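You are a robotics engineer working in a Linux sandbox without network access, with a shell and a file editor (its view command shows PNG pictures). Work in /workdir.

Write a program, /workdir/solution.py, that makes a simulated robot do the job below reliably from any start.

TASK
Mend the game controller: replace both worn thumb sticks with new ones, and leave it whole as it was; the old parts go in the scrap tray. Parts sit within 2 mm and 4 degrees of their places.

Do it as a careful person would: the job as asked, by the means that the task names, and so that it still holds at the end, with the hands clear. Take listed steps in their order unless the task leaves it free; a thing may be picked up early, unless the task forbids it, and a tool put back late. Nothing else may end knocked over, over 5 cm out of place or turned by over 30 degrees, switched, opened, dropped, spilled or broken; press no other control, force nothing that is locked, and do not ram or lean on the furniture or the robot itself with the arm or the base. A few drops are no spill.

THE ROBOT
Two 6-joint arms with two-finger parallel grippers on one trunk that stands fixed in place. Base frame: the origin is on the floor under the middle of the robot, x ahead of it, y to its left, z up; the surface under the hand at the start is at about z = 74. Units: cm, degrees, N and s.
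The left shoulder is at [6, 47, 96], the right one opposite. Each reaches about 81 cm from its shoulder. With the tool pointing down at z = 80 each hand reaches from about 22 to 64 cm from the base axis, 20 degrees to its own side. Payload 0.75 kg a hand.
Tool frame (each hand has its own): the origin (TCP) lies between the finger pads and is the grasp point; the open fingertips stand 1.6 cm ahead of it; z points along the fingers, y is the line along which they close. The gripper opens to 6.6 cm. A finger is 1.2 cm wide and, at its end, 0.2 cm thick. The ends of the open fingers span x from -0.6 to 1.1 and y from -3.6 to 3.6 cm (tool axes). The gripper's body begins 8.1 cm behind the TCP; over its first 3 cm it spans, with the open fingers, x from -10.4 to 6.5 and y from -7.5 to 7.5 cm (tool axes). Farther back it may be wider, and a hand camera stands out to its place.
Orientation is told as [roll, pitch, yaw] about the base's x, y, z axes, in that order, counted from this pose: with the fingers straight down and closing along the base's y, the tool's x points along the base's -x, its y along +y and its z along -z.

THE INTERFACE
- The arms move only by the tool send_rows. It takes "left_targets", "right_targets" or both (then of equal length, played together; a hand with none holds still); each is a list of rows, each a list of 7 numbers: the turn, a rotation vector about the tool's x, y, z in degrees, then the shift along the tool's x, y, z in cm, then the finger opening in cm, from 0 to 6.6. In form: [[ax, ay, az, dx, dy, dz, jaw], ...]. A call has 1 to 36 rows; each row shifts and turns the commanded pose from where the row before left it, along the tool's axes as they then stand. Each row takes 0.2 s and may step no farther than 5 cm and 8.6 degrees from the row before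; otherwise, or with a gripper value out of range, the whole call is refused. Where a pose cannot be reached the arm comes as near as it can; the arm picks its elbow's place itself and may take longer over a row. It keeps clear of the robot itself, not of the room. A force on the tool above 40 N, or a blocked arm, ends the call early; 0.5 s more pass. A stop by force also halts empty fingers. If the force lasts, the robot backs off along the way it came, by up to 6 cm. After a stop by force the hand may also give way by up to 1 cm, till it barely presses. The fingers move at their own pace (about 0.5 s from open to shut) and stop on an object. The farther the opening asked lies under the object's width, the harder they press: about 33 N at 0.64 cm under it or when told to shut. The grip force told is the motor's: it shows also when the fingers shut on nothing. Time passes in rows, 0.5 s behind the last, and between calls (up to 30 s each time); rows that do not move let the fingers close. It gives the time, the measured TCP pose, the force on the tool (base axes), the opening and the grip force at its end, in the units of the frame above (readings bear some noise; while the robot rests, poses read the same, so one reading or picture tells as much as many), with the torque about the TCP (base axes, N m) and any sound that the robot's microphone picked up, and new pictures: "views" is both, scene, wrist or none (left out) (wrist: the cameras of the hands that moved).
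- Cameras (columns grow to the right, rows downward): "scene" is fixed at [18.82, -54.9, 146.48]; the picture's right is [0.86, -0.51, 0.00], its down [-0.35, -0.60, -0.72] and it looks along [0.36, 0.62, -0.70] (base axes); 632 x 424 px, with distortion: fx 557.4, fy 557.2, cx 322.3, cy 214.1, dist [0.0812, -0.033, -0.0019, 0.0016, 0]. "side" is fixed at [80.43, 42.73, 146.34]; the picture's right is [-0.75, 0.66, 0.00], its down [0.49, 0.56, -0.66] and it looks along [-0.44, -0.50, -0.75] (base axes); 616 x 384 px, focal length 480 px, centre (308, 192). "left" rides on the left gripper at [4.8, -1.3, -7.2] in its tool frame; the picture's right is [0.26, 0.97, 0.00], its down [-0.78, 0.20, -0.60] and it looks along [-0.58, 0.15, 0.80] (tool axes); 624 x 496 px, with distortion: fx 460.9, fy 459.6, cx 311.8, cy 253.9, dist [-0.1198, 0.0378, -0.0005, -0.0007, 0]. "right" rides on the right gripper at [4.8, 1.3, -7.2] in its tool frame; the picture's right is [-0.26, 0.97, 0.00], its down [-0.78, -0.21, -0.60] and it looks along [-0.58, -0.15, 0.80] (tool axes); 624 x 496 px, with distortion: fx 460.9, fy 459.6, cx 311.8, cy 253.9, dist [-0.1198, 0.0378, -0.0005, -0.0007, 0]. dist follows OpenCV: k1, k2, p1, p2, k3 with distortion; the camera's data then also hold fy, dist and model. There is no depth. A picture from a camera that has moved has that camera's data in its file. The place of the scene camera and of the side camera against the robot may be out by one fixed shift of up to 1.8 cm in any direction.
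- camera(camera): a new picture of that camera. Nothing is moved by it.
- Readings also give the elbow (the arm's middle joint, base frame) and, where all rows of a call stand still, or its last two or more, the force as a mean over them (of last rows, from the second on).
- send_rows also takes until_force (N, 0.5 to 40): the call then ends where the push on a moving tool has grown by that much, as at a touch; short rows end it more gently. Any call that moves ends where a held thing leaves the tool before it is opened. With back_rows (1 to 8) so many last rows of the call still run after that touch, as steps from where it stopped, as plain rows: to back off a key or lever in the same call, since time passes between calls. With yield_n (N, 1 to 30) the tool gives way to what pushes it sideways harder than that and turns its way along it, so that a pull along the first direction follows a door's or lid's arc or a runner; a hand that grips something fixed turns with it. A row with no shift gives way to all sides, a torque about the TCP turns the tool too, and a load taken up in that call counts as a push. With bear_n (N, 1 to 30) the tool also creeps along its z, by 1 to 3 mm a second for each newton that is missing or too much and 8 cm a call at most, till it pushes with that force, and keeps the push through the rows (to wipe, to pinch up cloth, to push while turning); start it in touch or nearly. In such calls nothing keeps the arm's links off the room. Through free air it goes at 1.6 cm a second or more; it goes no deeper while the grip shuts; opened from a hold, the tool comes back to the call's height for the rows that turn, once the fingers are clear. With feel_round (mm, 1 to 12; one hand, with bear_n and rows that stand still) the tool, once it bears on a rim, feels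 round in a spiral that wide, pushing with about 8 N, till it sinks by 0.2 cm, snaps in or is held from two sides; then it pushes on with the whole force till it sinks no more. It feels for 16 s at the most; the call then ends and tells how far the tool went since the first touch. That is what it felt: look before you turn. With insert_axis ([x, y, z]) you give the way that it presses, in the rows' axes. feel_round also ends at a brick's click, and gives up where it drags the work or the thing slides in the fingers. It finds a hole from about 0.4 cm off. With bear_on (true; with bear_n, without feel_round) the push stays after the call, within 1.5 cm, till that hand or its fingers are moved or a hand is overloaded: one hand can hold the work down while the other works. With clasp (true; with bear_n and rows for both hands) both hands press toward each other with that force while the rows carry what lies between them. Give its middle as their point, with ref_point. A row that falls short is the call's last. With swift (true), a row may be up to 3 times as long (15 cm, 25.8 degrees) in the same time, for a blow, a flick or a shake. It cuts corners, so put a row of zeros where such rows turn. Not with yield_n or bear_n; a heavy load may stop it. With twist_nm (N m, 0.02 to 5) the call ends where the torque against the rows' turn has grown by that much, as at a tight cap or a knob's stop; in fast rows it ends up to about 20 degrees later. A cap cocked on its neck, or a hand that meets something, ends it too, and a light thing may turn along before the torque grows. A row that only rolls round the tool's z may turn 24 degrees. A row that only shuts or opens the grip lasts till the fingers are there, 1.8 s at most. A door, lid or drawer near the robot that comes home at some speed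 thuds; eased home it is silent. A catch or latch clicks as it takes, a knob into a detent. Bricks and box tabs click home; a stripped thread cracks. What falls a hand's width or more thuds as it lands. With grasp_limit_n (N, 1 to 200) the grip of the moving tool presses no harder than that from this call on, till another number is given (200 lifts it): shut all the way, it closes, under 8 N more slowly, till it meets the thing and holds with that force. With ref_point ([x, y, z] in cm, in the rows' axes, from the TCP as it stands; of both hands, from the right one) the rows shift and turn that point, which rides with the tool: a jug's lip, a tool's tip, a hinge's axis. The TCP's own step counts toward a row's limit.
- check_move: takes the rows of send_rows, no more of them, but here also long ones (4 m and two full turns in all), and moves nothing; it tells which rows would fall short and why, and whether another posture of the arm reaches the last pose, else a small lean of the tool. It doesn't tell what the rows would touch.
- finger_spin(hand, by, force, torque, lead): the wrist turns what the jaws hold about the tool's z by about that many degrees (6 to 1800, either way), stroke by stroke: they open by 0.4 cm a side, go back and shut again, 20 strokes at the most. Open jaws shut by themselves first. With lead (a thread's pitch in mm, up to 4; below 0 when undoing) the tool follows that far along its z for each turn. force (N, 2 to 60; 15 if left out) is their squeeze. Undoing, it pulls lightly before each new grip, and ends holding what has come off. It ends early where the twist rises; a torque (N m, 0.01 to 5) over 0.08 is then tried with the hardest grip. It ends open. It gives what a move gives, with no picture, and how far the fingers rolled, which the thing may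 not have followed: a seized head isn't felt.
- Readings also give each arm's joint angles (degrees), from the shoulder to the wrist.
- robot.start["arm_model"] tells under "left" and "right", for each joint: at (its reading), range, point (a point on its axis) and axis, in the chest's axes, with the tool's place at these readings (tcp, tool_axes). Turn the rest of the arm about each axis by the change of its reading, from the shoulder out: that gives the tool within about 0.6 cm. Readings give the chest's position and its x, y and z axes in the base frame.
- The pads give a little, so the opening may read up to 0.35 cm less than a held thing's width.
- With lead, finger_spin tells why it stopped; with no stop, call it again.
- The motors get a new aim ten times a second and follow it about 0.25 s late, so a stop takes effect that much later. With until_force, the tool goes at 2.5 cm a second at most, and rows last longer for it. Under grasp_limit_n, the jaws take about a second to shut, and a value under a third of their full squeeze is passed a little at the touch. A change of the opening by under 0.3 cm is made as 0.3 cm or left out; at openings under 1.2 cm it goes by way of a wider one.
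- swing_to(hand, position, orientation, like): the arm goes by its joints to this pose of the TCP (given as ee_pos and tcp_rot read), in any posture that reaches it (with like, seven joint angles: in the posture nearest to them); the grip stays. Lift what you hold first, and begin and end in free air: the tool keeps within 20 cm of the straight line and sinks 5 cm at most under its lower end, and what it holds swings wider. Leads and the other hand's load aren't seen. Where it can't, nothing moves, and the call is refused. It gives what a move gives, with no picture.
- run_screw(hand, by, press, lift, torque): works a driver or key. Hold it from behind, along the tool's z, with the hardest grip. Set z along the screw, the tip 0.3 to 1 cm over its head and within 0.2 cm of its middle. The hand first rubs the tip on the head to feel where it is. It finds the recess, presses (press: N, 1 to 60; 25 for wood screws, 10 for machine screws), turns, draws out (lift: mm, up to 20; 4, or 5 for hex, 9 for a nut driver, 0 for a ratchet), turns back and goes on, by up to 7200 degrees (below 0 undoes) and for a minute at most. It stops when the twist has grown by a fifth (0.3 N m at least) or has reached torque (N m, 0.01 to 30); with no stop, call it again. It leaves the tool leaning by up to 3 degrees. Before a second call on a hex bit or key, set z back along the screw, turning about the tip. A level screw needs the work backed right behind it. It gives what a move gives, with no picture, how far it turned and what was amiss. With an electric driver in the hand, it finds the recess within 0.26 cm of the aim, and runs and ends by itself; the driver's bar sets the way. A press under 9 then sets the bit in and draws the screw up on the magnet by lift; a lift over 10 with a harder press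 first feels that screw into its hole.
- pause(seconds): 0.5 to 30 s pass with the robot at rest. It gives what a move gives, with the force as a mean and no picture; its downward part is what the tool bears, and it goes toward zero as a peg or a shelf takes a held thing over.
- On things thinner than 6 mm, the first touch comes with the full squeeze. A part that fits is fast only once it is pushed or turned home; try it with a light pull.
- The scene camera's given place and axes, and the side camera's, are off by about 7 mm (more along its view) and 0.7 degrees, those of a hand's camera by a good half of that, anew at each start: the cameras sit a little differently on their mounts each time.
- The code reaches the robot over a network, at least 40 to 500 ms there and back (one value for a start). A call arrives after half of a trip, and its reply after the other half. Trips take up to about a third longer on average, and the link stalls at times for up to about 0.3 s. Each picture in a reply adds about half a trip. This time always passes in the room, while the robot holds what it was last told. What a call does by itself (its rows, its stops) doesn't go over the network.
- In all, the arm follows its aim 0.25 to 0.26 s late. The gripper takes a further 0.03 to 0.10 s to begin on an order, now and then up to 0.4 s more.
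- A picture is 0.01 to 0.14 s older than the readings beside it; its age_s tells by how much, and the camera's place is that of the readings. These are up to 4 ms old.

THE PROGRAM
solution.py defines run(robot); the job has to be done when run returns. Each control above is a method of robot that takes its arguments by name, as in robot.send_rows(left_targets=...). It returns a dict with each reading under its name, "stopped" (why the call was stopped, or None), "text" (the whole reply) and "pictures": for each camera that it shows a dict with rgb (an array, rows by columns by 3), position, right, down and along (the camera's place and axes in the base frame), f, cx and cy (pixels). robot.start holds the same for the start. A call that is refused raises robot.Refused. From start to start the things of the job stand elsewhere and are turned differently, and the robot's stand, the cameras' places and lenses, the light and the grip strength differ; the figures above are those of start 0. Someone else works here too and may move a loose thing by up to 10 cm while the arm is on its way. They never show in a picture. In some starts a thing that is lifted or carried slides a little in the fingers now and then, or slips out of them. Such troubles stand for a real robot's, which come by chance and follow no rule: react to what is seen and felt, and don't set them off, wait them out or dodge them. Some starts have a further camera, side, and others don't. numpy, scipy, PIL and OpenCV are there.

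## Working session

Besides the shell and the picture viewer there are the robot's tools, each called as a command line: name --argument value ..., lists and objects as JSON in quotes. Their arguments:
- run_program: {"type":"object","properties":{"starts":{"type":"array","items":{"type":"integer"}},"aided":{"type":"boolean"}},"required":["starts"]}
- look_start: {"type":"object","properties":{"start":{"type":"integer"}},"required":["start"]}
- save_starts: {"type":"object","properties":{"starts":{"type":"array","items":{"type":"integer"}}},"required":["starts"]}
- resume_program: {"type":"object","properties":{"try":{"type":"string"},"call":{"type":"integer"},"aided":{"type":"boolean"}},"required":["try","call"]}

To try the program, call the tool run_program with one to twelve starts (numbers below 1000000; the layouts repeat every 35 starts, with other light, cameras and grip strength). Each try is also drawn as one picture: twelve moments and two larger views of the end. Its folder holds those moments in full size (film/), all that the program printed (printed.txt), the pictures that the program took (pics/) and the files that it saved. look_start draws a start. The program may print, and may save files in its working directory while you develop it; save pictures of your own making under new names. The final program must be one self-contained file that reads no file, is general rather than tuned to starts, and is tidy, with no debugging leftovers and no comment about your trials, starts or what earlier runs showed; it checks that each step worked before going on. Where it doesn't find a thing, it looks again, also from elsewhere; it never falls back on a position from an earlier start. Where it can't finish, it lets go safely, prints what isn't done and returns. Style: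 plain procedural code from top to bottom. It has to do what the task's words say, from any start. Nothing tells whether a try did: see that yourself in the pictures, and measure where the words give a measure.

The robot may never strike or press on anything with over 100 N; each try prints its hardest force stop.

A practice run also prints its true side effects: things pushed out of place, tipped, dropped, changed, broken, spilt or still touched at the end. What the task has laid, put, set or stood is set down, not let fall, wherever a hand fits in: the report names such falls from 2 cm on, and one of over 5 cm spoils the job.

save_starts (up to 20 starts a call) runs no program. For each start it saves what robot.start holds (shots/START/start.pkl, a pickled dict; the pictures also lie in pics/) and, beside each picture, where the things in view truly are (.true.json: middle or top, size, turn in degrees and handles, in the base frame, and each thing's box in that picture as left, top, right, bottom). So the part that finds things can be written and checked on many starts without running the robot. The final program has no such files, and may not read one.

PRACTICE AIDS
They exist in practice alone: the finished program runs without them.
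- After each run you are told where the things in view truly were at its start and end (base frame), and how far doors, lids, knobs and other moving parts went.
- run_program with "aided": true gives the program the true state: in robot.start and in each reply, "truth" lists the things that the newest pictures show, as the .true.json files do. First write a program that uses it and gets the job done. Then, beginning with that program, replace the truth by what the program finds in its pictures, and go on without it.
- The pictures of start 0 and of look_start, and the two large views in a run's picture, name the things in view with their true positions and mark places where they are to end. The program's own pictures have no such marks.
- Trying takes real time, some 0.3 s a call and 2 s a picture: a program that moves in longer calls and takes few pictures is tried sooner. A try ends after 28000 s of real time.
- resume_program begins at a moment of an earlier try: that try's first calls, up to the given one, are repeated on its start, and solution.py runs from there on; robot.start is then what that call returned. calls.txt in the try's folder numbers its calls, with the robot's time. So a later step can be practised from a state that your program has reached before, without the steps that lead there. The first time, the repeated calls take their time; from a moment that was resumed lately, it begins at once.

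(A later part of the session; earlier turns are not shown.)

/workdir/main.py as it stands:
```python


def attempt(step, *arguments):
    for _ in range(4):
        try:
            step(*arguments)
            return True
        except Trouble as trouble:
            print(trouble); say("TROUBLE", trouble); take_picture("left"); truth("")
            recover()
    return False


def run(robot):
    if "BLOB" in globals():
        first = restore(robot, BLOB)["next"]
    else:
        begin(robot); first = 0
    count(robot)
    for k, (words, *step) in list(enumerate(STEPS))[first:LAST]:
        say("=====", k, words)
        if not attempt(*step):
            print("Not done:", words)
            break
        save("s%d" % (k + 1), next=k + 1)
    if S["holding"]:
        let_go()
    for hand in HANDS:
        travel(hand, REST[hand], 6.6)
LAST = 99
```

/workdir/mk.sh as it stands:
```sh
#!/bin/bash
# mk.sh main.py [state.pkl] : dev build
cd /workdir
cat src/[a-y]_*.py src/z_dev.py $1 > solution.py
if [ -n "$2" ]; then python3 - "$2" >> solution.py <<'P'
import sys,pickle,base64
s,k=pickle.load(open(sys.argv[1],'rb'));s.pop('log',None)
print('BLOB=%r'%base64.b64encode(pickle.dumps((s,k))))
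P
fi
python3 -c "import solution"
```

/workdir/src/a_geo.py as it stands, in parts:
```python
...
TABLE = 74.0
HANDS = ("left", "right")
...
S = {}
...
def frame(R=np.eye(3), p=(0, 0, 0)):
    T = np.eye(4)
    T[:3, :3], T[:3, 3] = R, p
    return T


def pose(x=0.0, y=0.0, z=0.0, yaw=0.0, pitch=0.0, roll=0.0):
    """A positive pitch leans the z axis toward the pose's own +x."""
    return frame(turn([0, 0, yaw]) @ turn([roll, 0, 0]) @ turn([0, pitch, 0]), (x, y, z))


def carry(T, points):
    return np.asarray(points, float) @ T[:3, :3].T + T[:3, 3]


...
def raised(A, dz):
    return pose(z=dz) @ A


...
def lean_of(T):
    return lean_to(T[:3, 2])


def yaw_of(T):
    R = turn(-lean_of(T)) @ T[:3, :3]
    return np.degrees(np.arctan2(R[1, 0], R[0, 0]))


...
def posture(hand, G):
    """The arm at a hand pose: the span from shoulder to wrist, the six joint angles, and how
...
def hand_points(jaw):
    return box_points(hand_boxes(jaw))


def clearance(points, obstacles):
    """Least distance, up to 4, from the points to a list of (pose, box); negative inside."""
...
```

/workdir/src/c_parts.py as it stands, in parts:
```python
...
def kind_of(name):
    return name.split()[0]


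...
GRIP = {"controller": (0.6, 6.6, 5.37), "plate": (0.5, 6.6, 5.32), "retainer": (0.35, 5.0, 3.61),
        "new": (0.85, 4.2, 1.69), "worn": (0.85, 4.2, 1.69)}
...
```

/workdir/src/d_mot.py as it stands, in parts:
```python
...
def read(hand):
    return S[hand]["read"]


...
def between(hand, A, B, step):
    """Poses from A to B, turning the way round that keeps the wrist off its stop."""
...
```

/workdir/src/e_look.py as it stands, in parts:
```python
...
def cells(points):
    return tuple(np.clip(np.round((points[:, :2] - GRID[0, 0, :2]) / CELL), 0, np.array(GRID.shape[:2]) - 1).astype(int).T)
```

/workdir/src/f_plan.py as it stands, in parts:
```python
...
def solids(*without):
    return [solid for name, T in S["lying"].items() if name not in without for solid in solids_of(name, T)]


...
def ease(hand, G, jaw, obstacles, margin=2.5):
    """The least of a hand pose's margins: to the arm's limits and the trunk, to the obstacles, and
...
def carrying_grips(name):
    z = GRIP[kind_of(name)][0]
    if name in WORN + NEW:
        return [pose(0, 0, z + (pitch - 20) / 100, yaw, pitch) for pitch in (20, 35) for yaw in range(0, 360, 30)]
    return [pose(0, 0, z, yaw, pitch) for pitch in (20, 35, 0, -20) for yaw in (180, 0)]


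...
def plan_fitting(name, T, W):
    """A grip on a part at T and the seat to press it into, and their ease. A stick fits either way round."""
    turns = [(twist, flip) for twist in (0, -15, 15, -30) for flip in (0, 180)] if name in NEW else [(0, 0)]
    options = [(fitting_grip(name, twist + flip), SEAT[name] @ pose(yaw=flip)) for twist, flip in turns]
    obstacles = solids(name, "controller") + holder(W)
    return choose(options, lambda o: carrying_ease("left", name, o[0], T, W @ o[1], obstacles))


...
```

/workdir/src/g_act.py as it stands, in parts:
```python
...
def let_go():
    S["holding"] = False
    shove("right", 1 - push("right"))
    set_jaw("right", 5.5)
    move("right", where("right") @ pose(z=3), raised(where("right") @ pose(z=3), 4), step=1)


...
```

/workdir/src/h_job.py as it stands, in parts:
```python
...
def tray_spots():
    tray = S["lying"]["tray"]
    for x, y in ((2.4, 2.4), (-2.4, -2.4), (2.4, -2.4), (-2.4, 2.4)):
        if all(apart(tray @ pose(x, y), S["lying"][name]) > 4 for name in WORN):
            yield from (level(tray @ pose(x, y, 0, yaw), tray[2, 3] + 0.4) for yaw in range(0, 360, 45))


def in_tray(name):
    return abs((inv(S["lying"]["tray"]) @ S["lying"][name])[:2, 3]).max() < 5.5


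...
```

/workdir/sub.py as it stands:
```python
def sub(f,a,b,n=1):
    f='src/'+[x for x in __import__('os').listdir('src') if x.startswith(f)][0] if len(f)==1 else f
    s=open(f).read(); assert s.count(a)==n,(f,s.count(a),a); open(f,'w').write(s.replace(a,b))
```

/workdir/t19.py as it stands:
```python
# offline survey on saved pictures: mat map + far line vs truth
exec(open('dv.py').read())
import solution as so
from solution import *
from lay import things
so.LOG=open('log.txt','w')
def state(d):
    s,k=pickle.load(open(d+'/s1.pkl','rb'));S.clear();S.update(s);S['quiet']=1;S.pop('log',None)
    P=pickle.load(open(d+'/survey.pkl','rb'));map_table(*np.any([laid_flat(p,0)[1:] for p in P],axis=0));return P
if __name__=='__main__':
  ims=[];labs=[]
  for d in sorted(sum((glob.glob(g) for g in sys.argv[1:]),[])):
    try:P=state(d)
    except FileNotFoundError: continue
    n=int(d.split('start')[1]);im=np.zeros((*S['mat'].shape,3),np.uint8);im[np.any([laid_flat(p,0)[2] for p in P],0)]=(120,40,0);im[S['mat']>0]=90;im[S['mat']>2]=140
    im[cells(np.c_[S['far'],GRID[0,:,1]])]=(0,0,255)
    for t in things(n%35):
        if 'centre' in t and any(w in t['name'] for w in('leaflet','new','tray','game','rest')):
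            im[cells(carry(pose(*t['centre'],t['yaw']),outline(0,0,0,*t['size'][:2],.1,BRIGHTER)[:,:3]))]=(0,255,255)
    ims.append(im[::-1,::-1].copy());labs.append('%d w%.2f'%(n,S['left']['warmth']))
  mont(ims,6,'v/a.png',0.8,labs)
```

```bash
cd /workdir && python3 - <<'E'
from sub import sub
sub('h','''    if in_tray(name):
        return
''','''    if in_tray(name):
        return
    if S["holding"]:
        let_go()
''')
E
./mk.sh main.py && (timeout 550 python3 -u t20.py -v 'runs/028_start6' runs/028_start21 runs/028_start0 runs/028_start19 > /tmp/a.txt & timeout 550 python3 -u t20.py -v runs/028_start25 runs/028_start3 runs/028_start23 > /tmp/b.txt; wait); grep -v 'FIT' /tmp/a.txt /tmp/b.txt -h; cat lay.py
```

```text
      WORK (41 8 y-129 p0) -> (41 8 y-102 p0) 1.5
      SHIFT new 1 left (0 0 y0 p35) (59 7 y111 p0) -> (53 8 y78 p0) 0.5
      SHIFT controller left (0 0 y180 p20) (41 8 y-129 p0) -> (41 8 y-102 p0) 3.5
      PARK plate (41 24 y173 p0) 1.1
      PARK retainer (53 19 y-102 p0) 1.3
      PARK worn 1 (29 14 y-102 p0) 0.8
      PARK worn 2 (29 20 y-102 p0) 0.9
      SHIFT worn 1 left (0 0 y90 p20) (29 14 y-102 p0) -> (36 -2 y0 p0) 0.2
      SCRAP worn 1 right (0 0 y-150 p20) (51 -20 y-133 p0) -0.0
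      SHIFT worn 2 left (0 0 y90 p20) (29 20 y-102 p0) -> (36 -2 y0 p0) 0.2
      SCRAP worn 2 right (0 0 y180 p35) (56 -25 y-43 p0) -0.0
      SHIFT controller left (0 0 y180 p20) (41 8 y-102 p0) -> (41 8 y-129 p0) 3.5
0 30s [851] new 1:l controller:l worn 1:l !SCRAP worn 1 -0.0 worn 2:l !SCRAP worn 2 -0.0 controller:l [10 r long 49.0] [11 r long 46.0]
      WORK (40 17 y-31 p0) -> (41 14 y-102 p0) 0.6
      SHIFT controller left (0 0 y0 p20) (40 17 y-31 p0) -> (41 14 y-102 p0) 3.5
      PARK plate (41 34 y-102 p0) 0.9
      PARK retainer (52 38 y-87 p0) 0.5
      PARK worn 1 (28 20 y-102 p0) 0.4
      PARK worn 2 (22 22 y-132 p0) 0.3
      SCRAP worn 1 left (0 0 y60 p20) (47 -4 y45 p0) 0.0
      SCRAP worn 2 left (0 0 y150 p35) (47 -8 y-45 p0) 0.1
      SHIFT controller left (0 0 y0 p20) (41 14 y-102 p0) -> (40 17 y-31 p0) 3.5
6 11s [660] controller:l controller:l [2 r j1 -0.2] [4 l arm 0.6]
      WORK (48 19 y-87 p0) -> (46 16 y-92 p0) 0.3
      SHIFT new 1 left (0 0 y0 p20) (34 11 y50 p0) -> (23 20 y58 p0) 0.6
      SHIFT new 2 left (0 0 y30 p20) (31 22 y171 p0) -> (30 22 y-92 p0) 1.5
      SHIFT controller left (0 0 y180 p20) (48 19 y-87 p0) -> (46 16 y-92 p0) 2.6
      PARK plate (46 34 y-92 p0) 1.1
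      PARK retainer (38 34 y-92 p0) 0.6
      PARK worn 1 (26 25 y-122 p0) 0.6
      PARK worn 2 (32 28 y-92 p0) 0.6
      SHIFT worn 1 left (0 0 y60 p20) (26 25 y-122 p0) -> (38 4 y0 p0) 0.9
      SCRAP worn 1 right (0 0 y-60 p20) (41 -5 y0 p0) 0.2
      SHIFT worn 2 left (0 0 y60 p20) (32 28 y-92 p0) -> (38 4 y0 p0) 0.9
      SCRAP worn 2 right (0 0 y180 p20) (46 -10 y-45 p0) 0.5
      SHIFT controller left (0 0 y180 p20) (46 16 y-92 p0) -> (48 19 y-87 p0) 2.6
19 84s [865] new 1:l new 2:l controller:l worn 1:l worn 2:l controller:l [1 l long 37.0] [2 r span -2.3] [2 r j1 -0.8] [6 l arm 0.5] [11 r long 44.0]
      WORK (45 -2 y-145 p0) -> (42 1 y-102 p0) 0.5
      SHIFT controller right (0 0 y180 p20) (45 -2 y-145 p0) -> (42 1 y-102 p0) 1.8
      PARK plate (46 19 y-102 p0) 1.1
      PARK retainer (38 19 y-102 p0) 0.5
      PARK worn 1 (32 24 y-162 p0) 0.9
      PARK worn 2 (52 4 y-87 p0) 1.1
      SHIFT worn 1 left (0 0 y180 p20) (32 24 y-162 p0) -> (35 -10 y-90 p0) 0.7
      SCRAP worn 1 right (0 0 y-90 p20) (61 -21 y-93 p0) -0.4
      SHIFT worn 2 left (0 0 y180 p20) (52 4 y-87 p0) -> (35 -10 y-90 p0) 0.1
      SCRAP worn 2 right (0 0 y-90 p20) (56 -21 y-93 p0) -0.4
      SHIFT controller right (0 0 y180 p20) (42 1 y-102 p0) -> (45 -2 y-145 p0) 1.8
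21 6s [794] controller:r worn 1:l !SCRAP worn 1 -0.4 worn 2:l !SCRAP worn 2 -0.4 controller:r [10 r long 44.0] [11 r long 44.0]
      WORK (40 -4 y-113 p0) -> (38 -2 y-102 p0) 0.7
      SHIFT controller left (0 0 y180 p35) (40 -4 y-113 p0) -> (38 -2 y-102 p0) 0.9
      PARK plate (41 16 y-102 p0) 1.1
      PARK retainer (34 16 y-102 p0) 0.5
      PARK worn 1 (29 22 y-102 p0) 0.6
      PARK worn 2 (35 25 y-102 p0) 1.4
      SHIFT worn 1 left (0 0 y0 p20) (29 22 y-102 p0) -> (30 12 y0 p0) 0.7
      SCRAP worn 1 left (0 0 y60 p35) (57 4 y54 p0) -0.4
      SHIFT worn 2 left (0 0 y0 p20) (35 25 y-102 p0) -> (30 12 y0 p0) 0.7
      SCRAP worn 2 left (0 0 y60 p35) (53 -2 y54 p0) -0.5
      SHIFT controller left (0 0 y180 p35) (38 -2 y-102 p0) -> (40 -4 y-113 p0) 0.9
3 18s [674] controller:l worn 1:l !SCRAP worn 1 -0.4 worn 2:l !SCRAP worn 2 -0.5 controller:l
      WORK (37 -7 y-67 p0) -> (40 -2 y-102 p0) 0.2
      SHIFT new 2 right (0 0 y60 p20) (46 -12 y141 p0) -> (26 4 y78 p0) 0.2
      SHIFT controller left (0 0 y0 p20) (37 -7 y-67 p0) -> (40 -2 y-102 p0) 2.8
      PARK plate (42 16 y-132 p0) 1.1
      PARK retainer (48 12 y-132 p0) 0.6
      PARK worn 1 (26 10 y-132 p0) 0.9
      PARK worn 2 (32 12 y-162 p0) 2.3
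      SCRAP worn 1 right (0 0 y60 p20) (47 -25 y-134 p0) 0.0
      SCRAP worn 2 right (0 0 y0 p20) (52 -30 y136 p0) 0.3
      SHIFT controller left (0 0 y0 p20) (40 -2 y-102 p0) -> (37 -7 y-67 p0) 2.8
23 42s [829] new 2:r controller:l controller:l [1 r long 47.0] [12 l long 37.0]
      WORK (50 11 y-72 p0) -> (50 10 y-102 p0) 0.5
      SHIFT new 1 left (0 0 y30 p35) (71 29 y120 p0) -> (62 30 y78 p0) 0.1
      SHIFT new 2 left (0 0 y0 p35) (60 6 y116 p0) -> (59 19 y78 p0) 0.4
      SHIFT controller left (0 0 y180 p20) (50 11 y-72 p0) -> (50 10 y-102 p0) 2.4
      PARK plate (50 28 y173 p0) 1.1
      PARK retainer (38 28 y-87 p0) 0.7
      PARK worn 1 (36 16 y-102 p0) 0.4
      PARK worn 2 (53 20 y-102 p0) 1.3
      SHIFT worn 1 left (0 0 y60 p20) (36 16 y-102 p0) -> (38 -0 y0 p0) 1.5
      SCRAP worn 1 right (0 0 y180 p35) (63 -14 y-3 p0) -0.4
      SHIFT worn 2 left (0 0 y0 p20) (53 20 y-102 p0) -> (38 -0 y180 p0) 0.3
      SCRAP worn 2 right (0 0 y0 p20) (58 -14 y177 p0) -0.4
      SHIFT controller left (0 0 y180 p20) (50 10 y-102 p0) -> (50 11 y-72 p0) 2.4
25 46s [929] new 1:l new 2:l controller:l worn 1:l !SCRAP worn 1 -0.4 worn 2:l !SCRAP worn 2 -0.4 controller:l [2 r j1 -0.2] [4 l arm 0.6] [10 r long 46.0] [11 r span 0.1] [11 r long 44.0]
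import json,glob,pickle,numpy as np,cv2
from dev import *
def things(s):
    T={}
    for f in glob.glob(f'shots/{s}/pics/*.true.json'):
        for t in json.load(open(f))['things']: T[(t['name'],tuple(t.get('centre',t.get('top'))))]=t
    return list(T.values())
def start(s): return pickle.load(open(f'shots/{s}/start.pkl','rb'))
if __name__=='__main__':
    ims=[];k=3.0
    for s in range(35):
        d=start(s);cams=[c for c in ('scene','side') if c in d['pictures']]
        # median-ish ortho: brightest of fixed cameras
        O=[ortho(d['pictures'][c],pose_of(d['pictures'][c]),[48,2,74],-90,88,70,k) for c in cams]
        im=O[0].copy()
        for o in O[1:]:
            m=(im.max(2)<70);im[m]=o[m]
        px=lambda x,y:(int((46-y)*k),int((83-x)*k))
        for t in things(s):
            if 'centre' not in t or any(w in t['name'] for w in('worn','retain','phone','batt')):continue
            a=np.radians(t['yaw']);R=np.array([[np.cos(a),-np.sin(a)],[np.sin(a),np.cos(a)]])
            P=[px(*(t['centre'][:2]+R@(np.array(t['size'][:2])*q/2))) for q in ((1,1),(-1,1),(-1,-1),(1,-1))]
            cv2.polylines(im,[np.array(P)],True,(0,255,0) if 'new' in t['name'] else (0,255,255),1)
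        for y in(47,-47):cv2.circle(im,px(6,y),int(56*k),(255,0,255),1)
        ims.append(im)
    mont(ims,7,'v/a.png',labels=list(range(35)))
```

```bash
cd /workdir && python3 - <<'E'
from sub import sub
sub('g','W @ pose(5, -7, 10, 105, -15, 5)','W @ pose(6, -9, 9, 105, -25, 10)')
E
./mk.sh main.py && timeout 500 python3 -u -m cProfile -o /tmp/p.prof t20.py -v runs/028_start19 | tail -1; python3 -c "
import pstats;pstats.Stats('/tmp/p.prof').sort_stats('cumtime').print_stats(22)" | tail -26 | cut -c1-150
```

```text
19 105s [863] new 1:l new 2:l controller:l worn 1:l worn 2:l controller:l [1 l long 37.0] [6 l arm 0.5] [11 r long 44.0]

   ncalls  tottime  percall  cumtime  percall filename:lineno(function)
    385/1    0.018    0.000  106.893  106.893 {built-in method builtins.exec}
        1    0.003    0.003  106.893  106.893 t20.py:1(<module>)
   331/22    0.024    0.000   99.942    4.543 /workdir/solution.py:689(choose)
     3810    0.185    0.000   95.411    0.025 /workdir/solution.py:726(carrying_ease)
       10    0.005    0.001   93.402    9.340 /workdir/solution.py:736(plan_shift)
        6    0.001    0.000   87.797   14.633 /workdir/solution.py:1014(shift)
        4    0.000    0.000   86.872   21.718 /workdir/solution.py:1128(lay_ready)
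        1    0.000    0.000   86.857   86.857 /workdir/solution.py:1213(arrange)
     1100    0.002    0.000   84.406    0.077 /workdir/solution.py:743(<genexpr>)
      316    0.014    0.000   84.380    0.267 /workdir/solution.py:747(plan_fitting)
        5    0.007    0.001   84.258   16.852 /workdir/solution.py:1133(<genexpr>)
     2482    0.031    0.000   84.077    0.034 /workdir/solution.py:752(<lambda>)
     3171    3.648    0.001   66.563    0.021 /workdir/solution.py:421(between)
   245633   17.732    0.000   54.353    0.000 /workdir/solution.py:97(posture)
    28431    0.986    0.000   31.869    0.001 /workdir/solution.py:676(ease)
    31787   15.581    0.000   23.887    0.001 /workdir/solution.py:146(clearance)
    22937    0.053    0.000   21.865    0.001 /workdir/solution.py:733(<genexpr>)
  1193786    2.551    0.000   14.576    0.000 /workdir/solution.py:25(turn)
  1193823   10.942    0.000   10.942    0.000 {Rodrigues}
        2    0.000    0.000   10.033    5.017 /workdir/solution.py:1237(scrap)
```

```bash
cd /workdir && python3 - <<'E'
from sub import sub
sub('f','''    """The ease of taking a part from A to B in one grip. Leaving a seat or coming to one counts as easy."""
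    jaw = GRIP[kind_of(name)][1]
    least = ease(hand, B @ grip, jaw, obstacles)
    if least < -2:
        return least
    way = between(hand, raised(A @ grip, 4), raised(B @ grip, 4), 3)
    return min(least, 27 - len(way), ease(hand, A @ grip, jaw, obstacles), *(ease(hand, G, jaw, obstacles) for G in way[::3]))
''','''    """The ease of taking a part from A to B in one grip."""
    jaw = GRIP[kind_of(name)][1]
    least = min(ease(hand, T @ grip, jaw, obstacles) for T in (A, B))
    if least < -1:
        return least - 3
    way = between(hand, raised(A @ grip, 4), raised(B @ grip, 4), 3)
    return min(least, 27 - len(way), *(ease(hand, G, jaw, obstacles) for G in way[::3]))
''')
sub('f','''def plan_fitting(name, T, W):''','''def plan_fitting(name, T, W, twists=(0, -15, 15, -30)):''')
sub('f','for twist in (0, -15, 15, -30) for flip','for twist in twists for flip')
sub('h','plan_fitting(name, spot, W)[1] >= 0.5','plan_fitting(name, spot, W, [0])[1] >= 0.4')
E
./mk.sh main.py && cat > t21.py <<'E'
exec(open('t20.py').read().split("for d in sorted")[0])
def parts(hand,G,jaw,obs):
    span, a, _ = posture(hand, frame(S[hand]["tilt"].T @ G[:3, :3], G[:3, 3]));p=carry(G,hand_points(jaw))
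    return np.array([60.6-span-2.5,(-9-a[1])/2.5-2.5,(120-abs(a[3]))/8-2.5,(a[4]-2)/8-2.5,(175-abs(a[5]))/8-2.5,carry(G,(0,0,21.55))[0]-17,np.min(S["far"][cells(p)[1]] + 0.5 * (p[:, 2] - TABLE) - p[:, 0]),clearance(p,obs)-.5])
for n in (3,21,25,0):
    state('runs/028_start%d'%n);tray=S['lying']['tray'];print(n,tray[:2,3],yaw_of(tray))
    S['lying']['worn 1']=S['lying']['worn 2']=pose(0,0,74)
    for h in HANDS:
        v,T,g=max(((ease(h,T@g,4.2,solids()),T,g) for T in tray_spots() for g in carrying_grips('worn 1')),key=lambda o:o[0])
        print(h,round(v,2),(T@g)[:3,3],yaw_of(T@g),norm(lean_of(g)),parts(h,T@g,4.2,solids()))
E
python3 t21.py
```

```text
3 [55.22  0.76] 9.13228925495692
left -0.44 [52.47  2.75 75.4 ] 99.13228925495693 35.0 [ 2.99  2.47  8.14  2.62  5.23 33.51 10.35 -0.44]
right -0.44 [53.24 -1.99 75.4 ] -170.86771074504307 35.0 [ 2.73  2.08  8.01  2.35  5.01 24.03  9.94 -0.44]
21 [ 58.49 -23.5 ] 177.0208592985923
left -13.49 [ 56.22 -20.98  75.4 ] 132.0208592985923 35.0 [-13.49  -7.2   12.12   3.64  -2.15  30.95   6.54  -0.68]
right -0.4 [ 56.22 -20.98  75.25] 177.0208592985923 20.0 [ 8.1   7.31 10.94  2.06  2.21 31.86  7.46 -0.4 ]
25 [ 60.14 -16.24] 177.36381122629305
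left -10.06 [ 57.85 -13.74  75.4 ] 132.36381122629302 35.0 [-10.06  -6.97  11.83   4.23  -2.65  32.52   7.81  -0.68]
right -0.4 [ 57.85 -13.74  75.25] 177.36381122629305 20.0 [ 2.6   3.01 10.45  3.63  2.96 33.49  9.34 -0.4 ]
0 [ 53.1  -22.65] 91.78283899999191
left -11.71 [ 50.63 -20.32  75.4 ] 121.78283899999192 35.0 [-11.71  -6.78  12.43   4.58  -2.89  27.12   7.84  -0.69]
right 0.49 [ 55.57 -24.97  75.4 ] 121.78283899999192 35.0 [ 3.6   2.88  7.91  6.01 10.72 32.06  2.89  0.49]
```

```bash
cd /workdir && python3 - <<'E'
from sub import sub
sub('f','''    jaw = GRIP[kind_of(name)][1]
    least = min(ease(hand, T @ grip, jaw, obstacles) for T in (A, B))
''','''    _, jaw, width = GRIP[kind_of(name)]
    least = min(ease(hand, A @ grip, jaw, obstacles), ease(hand, B @ grip, min(jaw, width + 1.5), obstacles))
''')
sub('h','((2.4, 2.4), (-2.4, -2.4), (2.4, -2.4), (-2.4, 2.4))','((2.2, 2.2), (-2.2, -2.2), (2.2, -2.2), (-2.2, 2.2))')
E
./mk.sh main.py && (timeout 550 python3 -u t20.py runs/028_start{0,13,15,19,21} > /tmp/a.txt & timeout 550 python3 -u t20.py runs/028_start{23,25,3,31,6,8} > /tmp/b.txt; wait); cat /tmp/a.txt /tmp/b.txt
```

```text
0 7s [913] new 1:l controller:l worn 1:l worn 2:l controller:l [10 r long 44.0] [11 r long 46.0]
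13 14s [1040] new 1:l new 2:l controller:l worn 1:l worn 2:l controller:l [10 r long 44.0] [11 r long 41.0]
15 8s [986] new 2:l controller:l worn 2:l controller:l [11 r long 44.0]
19 14s [770] new 1:l new 2:l controller:l worn 2:l controller:l [1 l long 37.0] [6 l arm 0.5] [11 r long 44.0]
21 6s [822] controller:r worn 1:l worn 2:l controller:r [11 r long 44.0]
3 9s [662] controller:l worn 1:l !SCRAP worn 1 -0.2 worn 2:l !SCRAP worn 2 -0.4 controller:l [11 l long 37.0]
6 6s [663] controller:l controller:l [4 l arm 0.6]
8 4s [609] controller:l controller:l [4 l arm 0.6]
23 13s [825] new 2:r controller:l controller:l [1 r long 47.0] [12 l long 37.0]
25 14s [953] new 1:l new 2:l controller:l !PARK worn 2 -0.6 worn 1:l worn 2:l !SCRAP worn 2 -0.2 controller:l [4 l arm 0.6] [10 r long 44.0] [11 l long 43.0] [11 r long 46.0]
31 8s [716] controller:l worn 2:l controller:l [4 l arm 0.2] [5 l arm 0.4] [11 r long 44.0]
```

```bash
cd /workdir && python3 - <<'E'
from sub import sub
sub('h','tray_spots())[1] < 0:','tray_spots())[1] < -0.35:')
E
./mk.sh main.py && cat lg.sh
```

```text
#!/bin/bash
# lg.sh run-dir : short log
grep -v "^  t=\|^      miss\|see#\|TRUTH\|^SAVED\|^FINGERS" $1/log.txt | cut -c1-${2:-150}
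```

run_program --starts '[0,21]' --aided true

```text
start 0: the program ran to its end; ended at 756 s after 451 calls; force stops 0; side effects: none; picture: runs/029_start0/film.png
truly, at the start (base frame, cm): game controller middle [40.0, 9.0, 75.1], turned -131.0 degrees; new thumb stick middle [52.6, 27.0, 75.3], turned -88.0 degrees; new thumb stick middle [59.1, 6.4, 75.3], turned -71.0 degrees; stick retainer middle [41.6, 7.6, 75.7], turned -131.0 degrees; controller faceplate middle [41.8, 7.4, 76.1], turned -131.0 degrees; worn thumb stick middle [43.1, 9.4, 76.6], turned -131.0 degrees; worn thumb stick middle [40.1, 5.9, 76.6], turned -131.0 degrees; scrap top [53.8, -22.0, 74.4], turned -90.0 degrees; phone frame middle [37.6, 41.0, 75.4], turned -90.0 degrees; flat battery middle [46.8, 41.0, 75.4], turned -90.0 degrees; large parts rest middle [46.8, 41.0, 74.9], turned -90.0 degrees; phone back shell middle [56.0, 41.0, 75.5], turned -90.0 degrees; scrap tray middle [53.8, -22.0, 75.4], turned -90.0 degrees
truly, at the end (base frame, cm): game controller middle [39.7, 9.1, 75.1], turned -131.0 degrees; new thumb stick middle [42.8, 9.4, 76.6], turned -130.0 degrees; new thumb stick middle [39.8, 5.9, 76.6], turned -130.0 degrees; stick retainer middle [41.3, 7.7, 75.7], turned -130.0 degrees; controller faceplate middle [41.5, 7.5, 76.1], turned -130.0 degrees; worn thumb stick middle [55.7, -24.1, 75.7], turned -90.0 degrees; worn thumb stick middle [51.9, -19.2, 75.7], turned -135.0 degrees; scrap top [53.8, -22.0, 74.4], turned -90.0 degrees; phone frame middle [37.6, 41.0, 75.4], turned -90.0 degrees; flat battery middle [46.8, 41.0, 75.4], turned -90.0 degrees; cloth tray middle [46.8, -45.0, 75.1], turned -90.0 degrees; large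 parts rest middle [46.8, 41.0, 74.9], turned -90.0 degrees; phone back shell middle [56.0, 41.0, 75.5], turned -90.0 degrees; scrap tray middle [53.8, -22.0, 75.4], turned -90.0 degrees
the controller is not where it was
the worn 2 was not gripped
the right hand does not get to its part

start 21: the program ran to its end; ended at 655 s after 398 calls; force stops 0; side effects: none; picture: runs/029_start21/film.png
truly, at the start (base frame, cm): game controller middle [43.7, -0.6, 75.1], turned -147.0 degrees; new thumb stick middle [52.6, 13.1, 75.3], turned -103.0 degrees; new thumb stick middle [57.7, 9.8, 75.3], turned 101.0 degrees; stick retainer middle [44.9, -2.3, 75.7], turned -147.0 degrees; controller faceplate middle [45.0, -2.6, 76.1], turned -147.0 degrees; worn thumb stick middle [46.8, -1.1, 76.6], turned -147.0 degrees; worn thumb stick middle [42.9, -3.6, 76.6], turned -147.0 degrees; scrap top [58.8, -22.0, 74.4], turned -90.0 degrees; scrap tray middle [58.8, -22.0, 75.4], turned -90.0 degrees; cloth tray middle [51.8, -45.0, 75.1], turned -90.0 degrees; phone frame middle [42.6, 41.0, 75.4], turned -90.0 degrees; flat battery middle [51.8, 41.0, 75.4], turned -90.0 degrees; large parts rest middle [51.8, 41.0, 74.9], turned -90.0 degrees
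truly, at the end (base frame, cm): game controller middle [42.9, -0.1, 75.1], turned -141.0 degrees; new thumb stick middle [46.0, -0.3, 76.6], turned -141.0 degrees; new thumb stick middle [42.4, -3.2, 76.6], turned 39.0 degrees; controller faceplate middle [44.4, -2.0, 76.1], turned -141.0 degrees; worn thumb stick middle [57.2, -24.1, 75.7], turned -135.0 degrees; worn thumb stick middle [61.2, -19.3, 75.7], turned -134.0 degrees; scrap top [58.8, -22.0, 74.4], turned -90.0 degrees; phone frame middle [42.6, 41.0, 75.4], turned -90.0 degrees; flat battery middle [51.8, 41.0, 75.4], turned -90.0 degrees; large parts rest middle [51.8, 41.0, 74.9], turned -90.0 degrees; cloth tray middle [51.8, -45.0, 75.1], turned -90.0 degrees; phone back shell middle [61.0, 41.0, 75.5], turned -90.0 degrees; scrap tray middle [58.8, -22.0, 75.4], turned -90.0 degrees
```

```bash
cd /workdir && ./lg.sh runs/029_start0 130 | grep -v "OFF\|  UP\|CAP\|TRY\|PUSH\|LYING"
```

```text
===== 0 find the parts
===== 1 make room for the work
WORK (41.18 7.69 74.00 | -0.0 0.0 yaw -129.3) -> (41.00 7.00 74.00 | -0.0 0.0 yaw -102.0) 1.5605724977750484
SHIFT new 1 left (0.00 0.00 1.00 | -0.0 35.0 yaw 0.0) (59.18 6.83 74.00 | -0.0 0.0 yaw 111.2) -> (53.00 11.50 74.00 | -0.0 0.0 yaw
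   GRASPED new 1 1.69 (-0.06 -0.17 0.93 | -0.4 35.3 yaw 0.0)
SHIFT controller left (0.00 0.00 0.60 | -0.0 -20.0 yaw 180.0) (41.18 7.69 74.00 | -0.0 0.0 yaw -129.3) -> (41.00 7.00 74.00 | -0.0
   GRASPED controller 5.36 (-0.05 0.10 0.72 | 0.1 -20.3 yaw 180.0)
===== 2 take the plate off
TROUBLE the controller is not where it was
PARK plate (41.00 23.50 73.53 | -0.0 0.0 yaw 173.2) 1.0873678526185937
   GRASPED plate 5.33 (0.02 0.03 0.50 | 0.1 -20.0 yaw -179.7)
   POP 3 [-0.09  0.11  0.24] heard: pop
   PASS 0.8320442605292591
===== 3 take the retainer off
PARK retainer (56.00 19.00 73.46 | -0.0 0.0 yaw -102.9) 1.3065987969248039
   GRASPED retainer 3.6 (0.04 0.13 0.42 | 0.2 -20.2 yaw -180.0)
   POP 5 [-0.07  0.15  1.27] 
   PASS 0.9105298035873268
===== 4 take the worn 1 off
PARK worn 1 (29.00 13.00 73.60 | -0.0 0.0 yaw -104.7) 0.7088040181044168
   GRASPED worn 1 1.66 (0.05 0.00 0.83 | 0.1 -20.3 yaw -179.8)
   POP 6 [-0.1   0.22  1.37] 
===== 5 take the worn 2 off
PARK worn 2 (29.00 19.00 73.47 | -0.0 0.0 yaw -132.7) 2.1579384774747696
   GRASPED worn 2 2.27 (0.06 -0.05 0.75 | -0.4 -20.1 yaw 179.9)
TROUBLE the worn 2 was not gripped
PARK worn 2 (29.00 19.00 73.66 | -0.0 0.0 yaw -133.1) 2.2128447925394035
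   GRASPED worn 2 1.66 (0.11 -0.05 0.94 | 0.0 -20.5 yaw 179.9)
   POP 6 [-0.11  0.04  1.53] 
===== 6 put the new 1 on
FIT new 1 (0.00 0.00 0.85 | 0.0 20.0 yaw -0.0) 1.2354668615245856
   GRASPED new 1 1.66 (-0.08 -0.03 0.80 | 0.2 20.0 yaw -0.2)
   DOWN (-0.01 -0.06 0.09 | -0.3 0.1 yaw -0.2) 
   FELT (-0.06 -0.09 0.03 | -0.6 0.5 yaw 0.8) 
   HOME (-0.08 -0.06 -0.04 | -0.7 0.5 yaw 0.4)
===== 7 put the new 2 on
FIT new 2 (0.00 0.00 0.85 | 0.0 20.0 yaw -0.0) 1.2918530952124945
   GRASPED new 2 1.66 (-0.10 0.03 0.85 | 0.0 20.4 yaw -0.2)
   DOWN (0.00 -0.01 0.07 | 0.0 -0.3 yaw 0.2) 
   FELT (-0.07 -0.03 0.03 | -0.4 0.3 yaw -0.1) 
   HOME (-0.06 -0.01 -0.10 | -0.1 0.2 yaw 0.5)
===== 8 put the retainer on
FIT retainer (0.00 0.00 0.35 | -0.0 -20.0 yaw 180.0) 1.3065987969248103
   GRASPED retainer 3.6 (0.04 0.08 0.29 | 0.3 -20.1 yaw 180.0)
   DOWN (-0.03 -0.01 0.04 | 0.0 -0.0 yaw 0.2) 
   FELT (0.04 -0.10 -0.11 | -1.1 0.4 yaw 0.9) heard: snap
   HOME (0.04 -0.10 -0.11 | -1.1 0.4 yaw 0.9)
===== 9 put the plate on
FIT plate (0.00 0.00 0.50 | -0.0 -20.0 yaw 180.0) 1.0873678526185926
   GRASPED plate 5.33 (-0.03 0.06 0.38 | 0.1 -20.2 yaw 179.7)
   DOWN (0.03 -0.01 0.12 | -0.1 -0.3 yaw -0.2) 
   FELT (0.06 0.09 0.07 | -0.1 -1.8 yaw 0.6) 
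   HOME (0.03 0.17 -0.05 | -0.7 -1.7 yaw 0.5)
===== 10 put the worn 1 in the tray
SCRAP worn 1 right (0.00 0.00 1.00 | 17.5 30.3 yaw -30.0) (55.47 -24.65 74.40 | -0.0 0.0 yaw -178.3) 0.49424778426629223
TROUBLE the right hand does not get to its part
SCRAP worn 1 right (0.00 0.00 0.85 | 10.0 17.3 yaw -30.0) (50.94 -20.38 74.40 | -0.0 0.0 yaw -133.3) 0.22769249306138306
   GRASPED worn 1 1.73 (0.07 0.05 0.80 | 10.1 17.5 yaw -29.9)
===== 11 put the worn 2 in the tray
SHIFT worn 2 left (0.00 0.00 0.85 | -20.0 0.0 yaw 90.0) (29.05 18.93 73.68 | -0.2 0.1 yaw -131.6) -> (38.00 -3.50 74.00 | -0.0 0.0
   GRASPED worn 2 1.66 (0.03 0.11 0.76 | -19.8 0.4 yaw 90.0)
SCRAP worn 2 right (0.00 0.00 0.85 | 10.0 -17.3 yaw -150.0) (56.23 -25.56 74.40 | -0.0 0.0 yaw -91.8) 0.5493548251749394
   GRASPED worn 2 1.69 (-0.15 -0.08 0.71 | 9.9 -16.9 yaw -150.0)
===== 12 put the controller back
SHIFT controller left (0.00 0.00 0.60 | -0.0 -20.0 yaw 180.0) (41.02 7.07 73.46 | -0.0 -0.0 yaw -100.6) -> (41.18 7.69 74.00 | -0.
   GRASPED controller 5.36 (0.09 0.01 0.59 | -0.1 -20.3 yaw -180.0)
```

View /workdir/runs/029_start0/film.png

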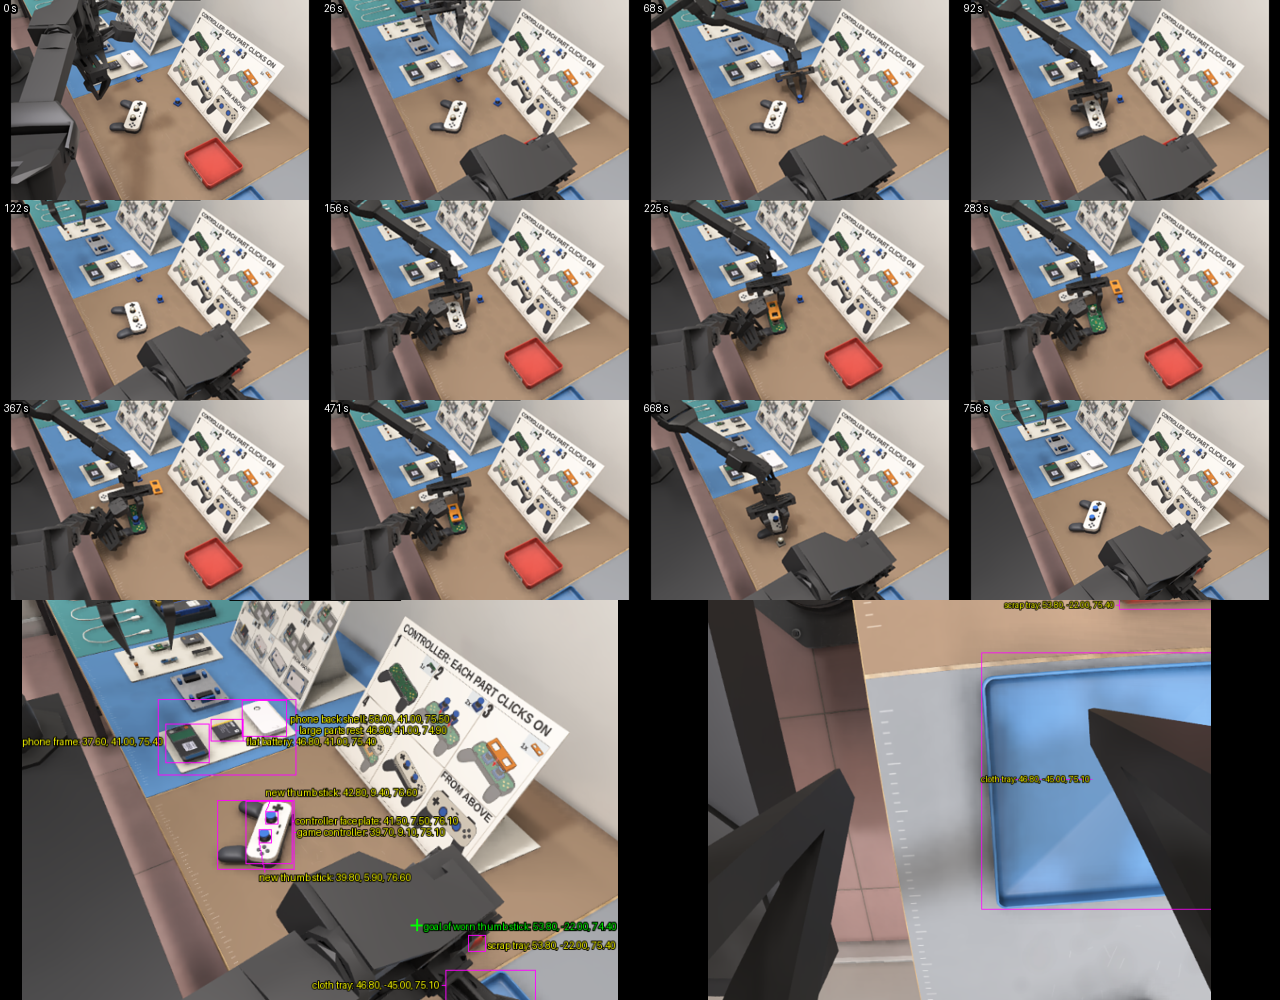

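```bash
cd /workdir && grep -n "TROUBLE" runs/029_start0/log.txt; grep -v "TRUTH" runs/029_start0/log.txt | grep -B14 -A3 "TROUBLE" | cut -c1-190
```

```text
130:TROUBLE the controller is not where it was
351:TROUBLE the worn 2 was not gripped
712:TROUBLE the right hand does not get to its part
  t=100.1 l (40.87 7.19 78.51 | -19.3 4.2 yaw 78.6) F [-1.4, 1.5, -4.1] jaw 6.55 lag [ 0.2  -0.31  0.5 ]
      miss [-0.2   0.19  0.07] sag [ 0.08  0.23  0.15 -0.12 -0.12  0.3 ]
  see#30 l controller 215/216 (40.99 6.92 73.39 | -0.8 0.1 yaw -101.6) hand in it (-0.16 -0.17 5.12 | -0.3 -18.9 yaw -179.8)
SAVED s2 t 100.1
===== 2 take the plate off
  t=104.0 l (33.57 34.87 99.21 | -21.1 2.3 yaw 79.7) F [6.0, -1.6, 1.3] jaw 6.55 lag [ 0.32  0.29 -0.11]
      miss [-0.43 -0.13  0.21] sag [-0.07  0.63  0.15  0.28  0.28 -0.1 ]
  t=109.8 r (30.99 3.19 82.42 | 10.9 -25.1 yaw 1.6) F [-2.6, -8.2, 0.9] jaw 5.51 lag [-0.1   0.39 -0.22]
      miss [0.01 0.26 0.03] sag [ 0.35  0.03 -0.28 -0.44 -0.1   0.25]
  see#31 r controller 300/311 (42.95 4.59 73.98 | -2.9 -2.6 yaw -104.3) hand in it (4.64 -10.75 8.90 | 18.6 18.7 yaw 104.9)
  t=111.9 r (33.87 0.23 77.67 | 9.0 -40.6 yaw -2.5) F [0.3, 1.1, 2.6] jaw 5.51 lag [-0.42 -0.17 -0.71]
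      miss [0.11 0.07 0.1 ] sag [ 0.37  0.08 -0.35 -0.18  0.02  0.14]
  see#32 r controller 48/164 (42.97 5.12 73.87 | 0.6 -4.5 yaw -104.6) hand in it (6.91 -7.27 4.56 | 32.8 17.2 yaw 102.0)
  see#33 r controller 47/164 (42.96 5.15 73.68 | 0.9 -1.8 yaw -104.7) hand in it (6.97 -7.44 4.36 | 35.4 17.7 yaw 102.4)
TROUBLE the controller is not where it was
  t=113.5 r (33.81 0.06 77.43 | 8.5 -40.5 yaw -2.7) F [-0.9, -2.8, 2.1] jaw 6.59 lag [-0.36 -0.01 -0.47]
  t=115.5 r (33.81 0.20 81.70 | 8.3 -40.6 yaw -2.6) F [0.4, -0.9, -4.7] jaw 6.59 lag [-0.14  0.51  1.2 ]
      miss [ 0.    0.13 -0.23] sag [ 0.33 -0.14 -0.14 -0.19 -0.09  0.21]
--
===== 5 take the worn 2 off
PARK worn 2 (29.00 19.00 73.47 | -0.0 0.0 yaw -132.7) 2.1579384774747696
  t=277.4 l (41.19 9.39 80.59 | -19.3 4.7 yaw 77.1) F [-6.7, 4.8, 0.4] jaw 3.24 lag [ 0.12  0.12 -0.84]
      miss [ 0.03  0.16 -0.16] sag [ 0.17  0.74 -0.28 -0.2   0.26  0.33]
  see#67 l board 138/151 (41.02 6.97 73.53 | -0.4 0.6 yaw -102.9) hand in it (-2.33 -0.43 7.07 | 0.2 -19.4 yaw 179.9)
  t=280.0 l (41.10 9.05 78.15 | -20.6 5.1 yaw 77.1) F [0.7, -1.6, 1.8] jaw 3.24 lag [-0.18  0.67 -1.43]
      miss [-0.16 -0.25  0.17] sag [ 0.17  0.74 -0.28 -0.2   0.26  0.33]
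  see#68 l board 135/147 (40.92 6.93 73.54 | -0.4 0.6 yaw -103.1) hand in it (-2.06 -0.34 4.63 | 0.2 -20.6 yaw -179.9)
  t=282.6 l (41.08 9.11 75.75 | -20.2 5.3 yaw 76.8) F [-1.7, 1.0, 2.0] jaw 3.24 lag [-0.2   0.73 -1.3 ]
      miss [-0.1  -0.15 -0.04] sag [ 0.17  0.74 -0.28 -0.2   0.26  0.33]
  t=285.0 l (41.06 9.21 75.67 | -19.7 5.6 yaw 76.8) F [-3.6, 2.4, 2.3] jaw 3.24 lag [-0.14  0.7  -1.21]
      miss [-0.12 -0.04 -0.12] sag [ 0.17  0.74 -0.28 -0.2   0.26  0.33]
  t=286.4 l (41.11 9.21 75.69 | -19.9 5.6 yaw 76.9) F [-2.1, 0.3, 1.8] jaw 2.27 lag [-0.19  0.71 -1.22]
   GRASPED worn 2 2.27 (0.06 -0.05 0.75 | -0.4 -20.1 yaw 179.9)
TROUBLE the worn 2 was not gripped
  t=287.9 l (41.08 9.16 75.69 | -20.1 5.7 yaw 76.8) F [-0.9, 1.1, 1.4] jaw 3.78 lag [-0.15  0.75 -1.22]
  t=289.9 l (41.00 9.23 79.90 | -19.8 5.9 yaw 76.9) F [-0.7, 1.6, -4.4] jaw 3.78 lag [ 0.46 -0.09  0.51]
      miss [-0.08  0.07 -0.28] sag [ 0.19  0.6  -0.24 -0.27  0.19  0.45]
--
  t=554.1 r (37.05 1.27 75.12 | 9.1 -42.6 yaw -4.1) F [0.7, 3.6, -1.2] jaw 5.47 lag [ 0.09 -0.26  0.21]
  t=556.9 r (35.09 0.54 80.82 | 8.4 -42.7 yaw -4.2) F [0.0, 2.3, -4.3] jaw 5.51 lag [-0.14  0.33  1.2 ]
      miss [ 0.06 -0.29 -0.47] sag [ 0.03 -0.26  0.24 -0.24  0.11  0.32]
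SCRAP worn 1 right (0.00 0.00 1.00 | 17.5 30.3 yaw -30.0) (55.47 -24.65 74.40 | -0.0 0.0 yaw -178.3) 0.49424778426629223
  t=561.1 l (33.87 35.61 99.01 | -20.5 2.7 yaw 80.1) F [3.0, -1.4, -0.8] jaw 6.59 lag [ 0.48 -0.01  0.69]
      miss [-0.13  0.61  0.01] sag [-0.13  0.79 -0.9   1.46  1.03 -0.93]
  t=569.1 r (26.14 -9.18 98.42 | 4.7 -2.6 yaw 32.3) F [3.4, 6.3, 0.6] jaw 4.21 lag [  3.01  21.75 -19.29]
  t=577.0 r (25.39 3.77 88.68 | 10.7 -16.1 yaw -146.0) F [-2.5, -6.9, 0.3] jaw 4.21 lag [ 3.76  8.81 -9.55]
  t=579.1 r (28.83 12.65 79.76 | 24.6 -24.7 yaw -133.8) F [-2.4, -7.7, 2.9] jaw 4.21 lag [ 0.31 -0.07 -0.63]
      miss [-0.2  -0.24  0.02] sag [ 0.03 -0.03  0.24 -0.27  0.21  0.53]
  see#137 r worn 27/119 (30.52 11.49 73.64 | -0.3 -0.3 yaw -107.0) hand in it (-0.59 -1.91 6.14 | 16.0 30.9 yaw -27.0)
  see#138 r worn 94/111 (31.09 11.32 73.61 | -0.3 -0.4 yaw -106.8) hand in it (-0.59 -2.50 6.17 | 16.1 30.8 yaw -27.2)
  t=581.0 r (29.28 12.58 79.87 | 26.3 -25.1 yaw -136.1) F [-6.9, -2.5, 15.9] jaw 4.21 lag [ 1.62 -1.4  -3.78] right hand out of reach, approached as far as the arm can: row 4 (row 4: the arm
      miss [-1.81  1.26  3.06] sag [ 0.03 -0.03  0.24 -0.27  0.21  0.53]
TROUBLE the right hand does not get to its part
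  t=582.5 r (29.29 12.59 79.85 | 26.3 -25.1 yaw -136.1) F [-6.7, -1.4, 16.7] jaw 5.69 lag [-0.01 -0.01  0.02]
  t=584.5 r (31.06 10.87 81.01 | 22.2 -25.2 yaw -136.8) F [-0.2, 0.5, -4.3] jaw 5.69 lag [-1.88  1.8   4.13]
      miss [ 1.77 -1.72 -3.34] sag [ 0.03 -0.06  0.3  -0.26  0.18  0.53]
```

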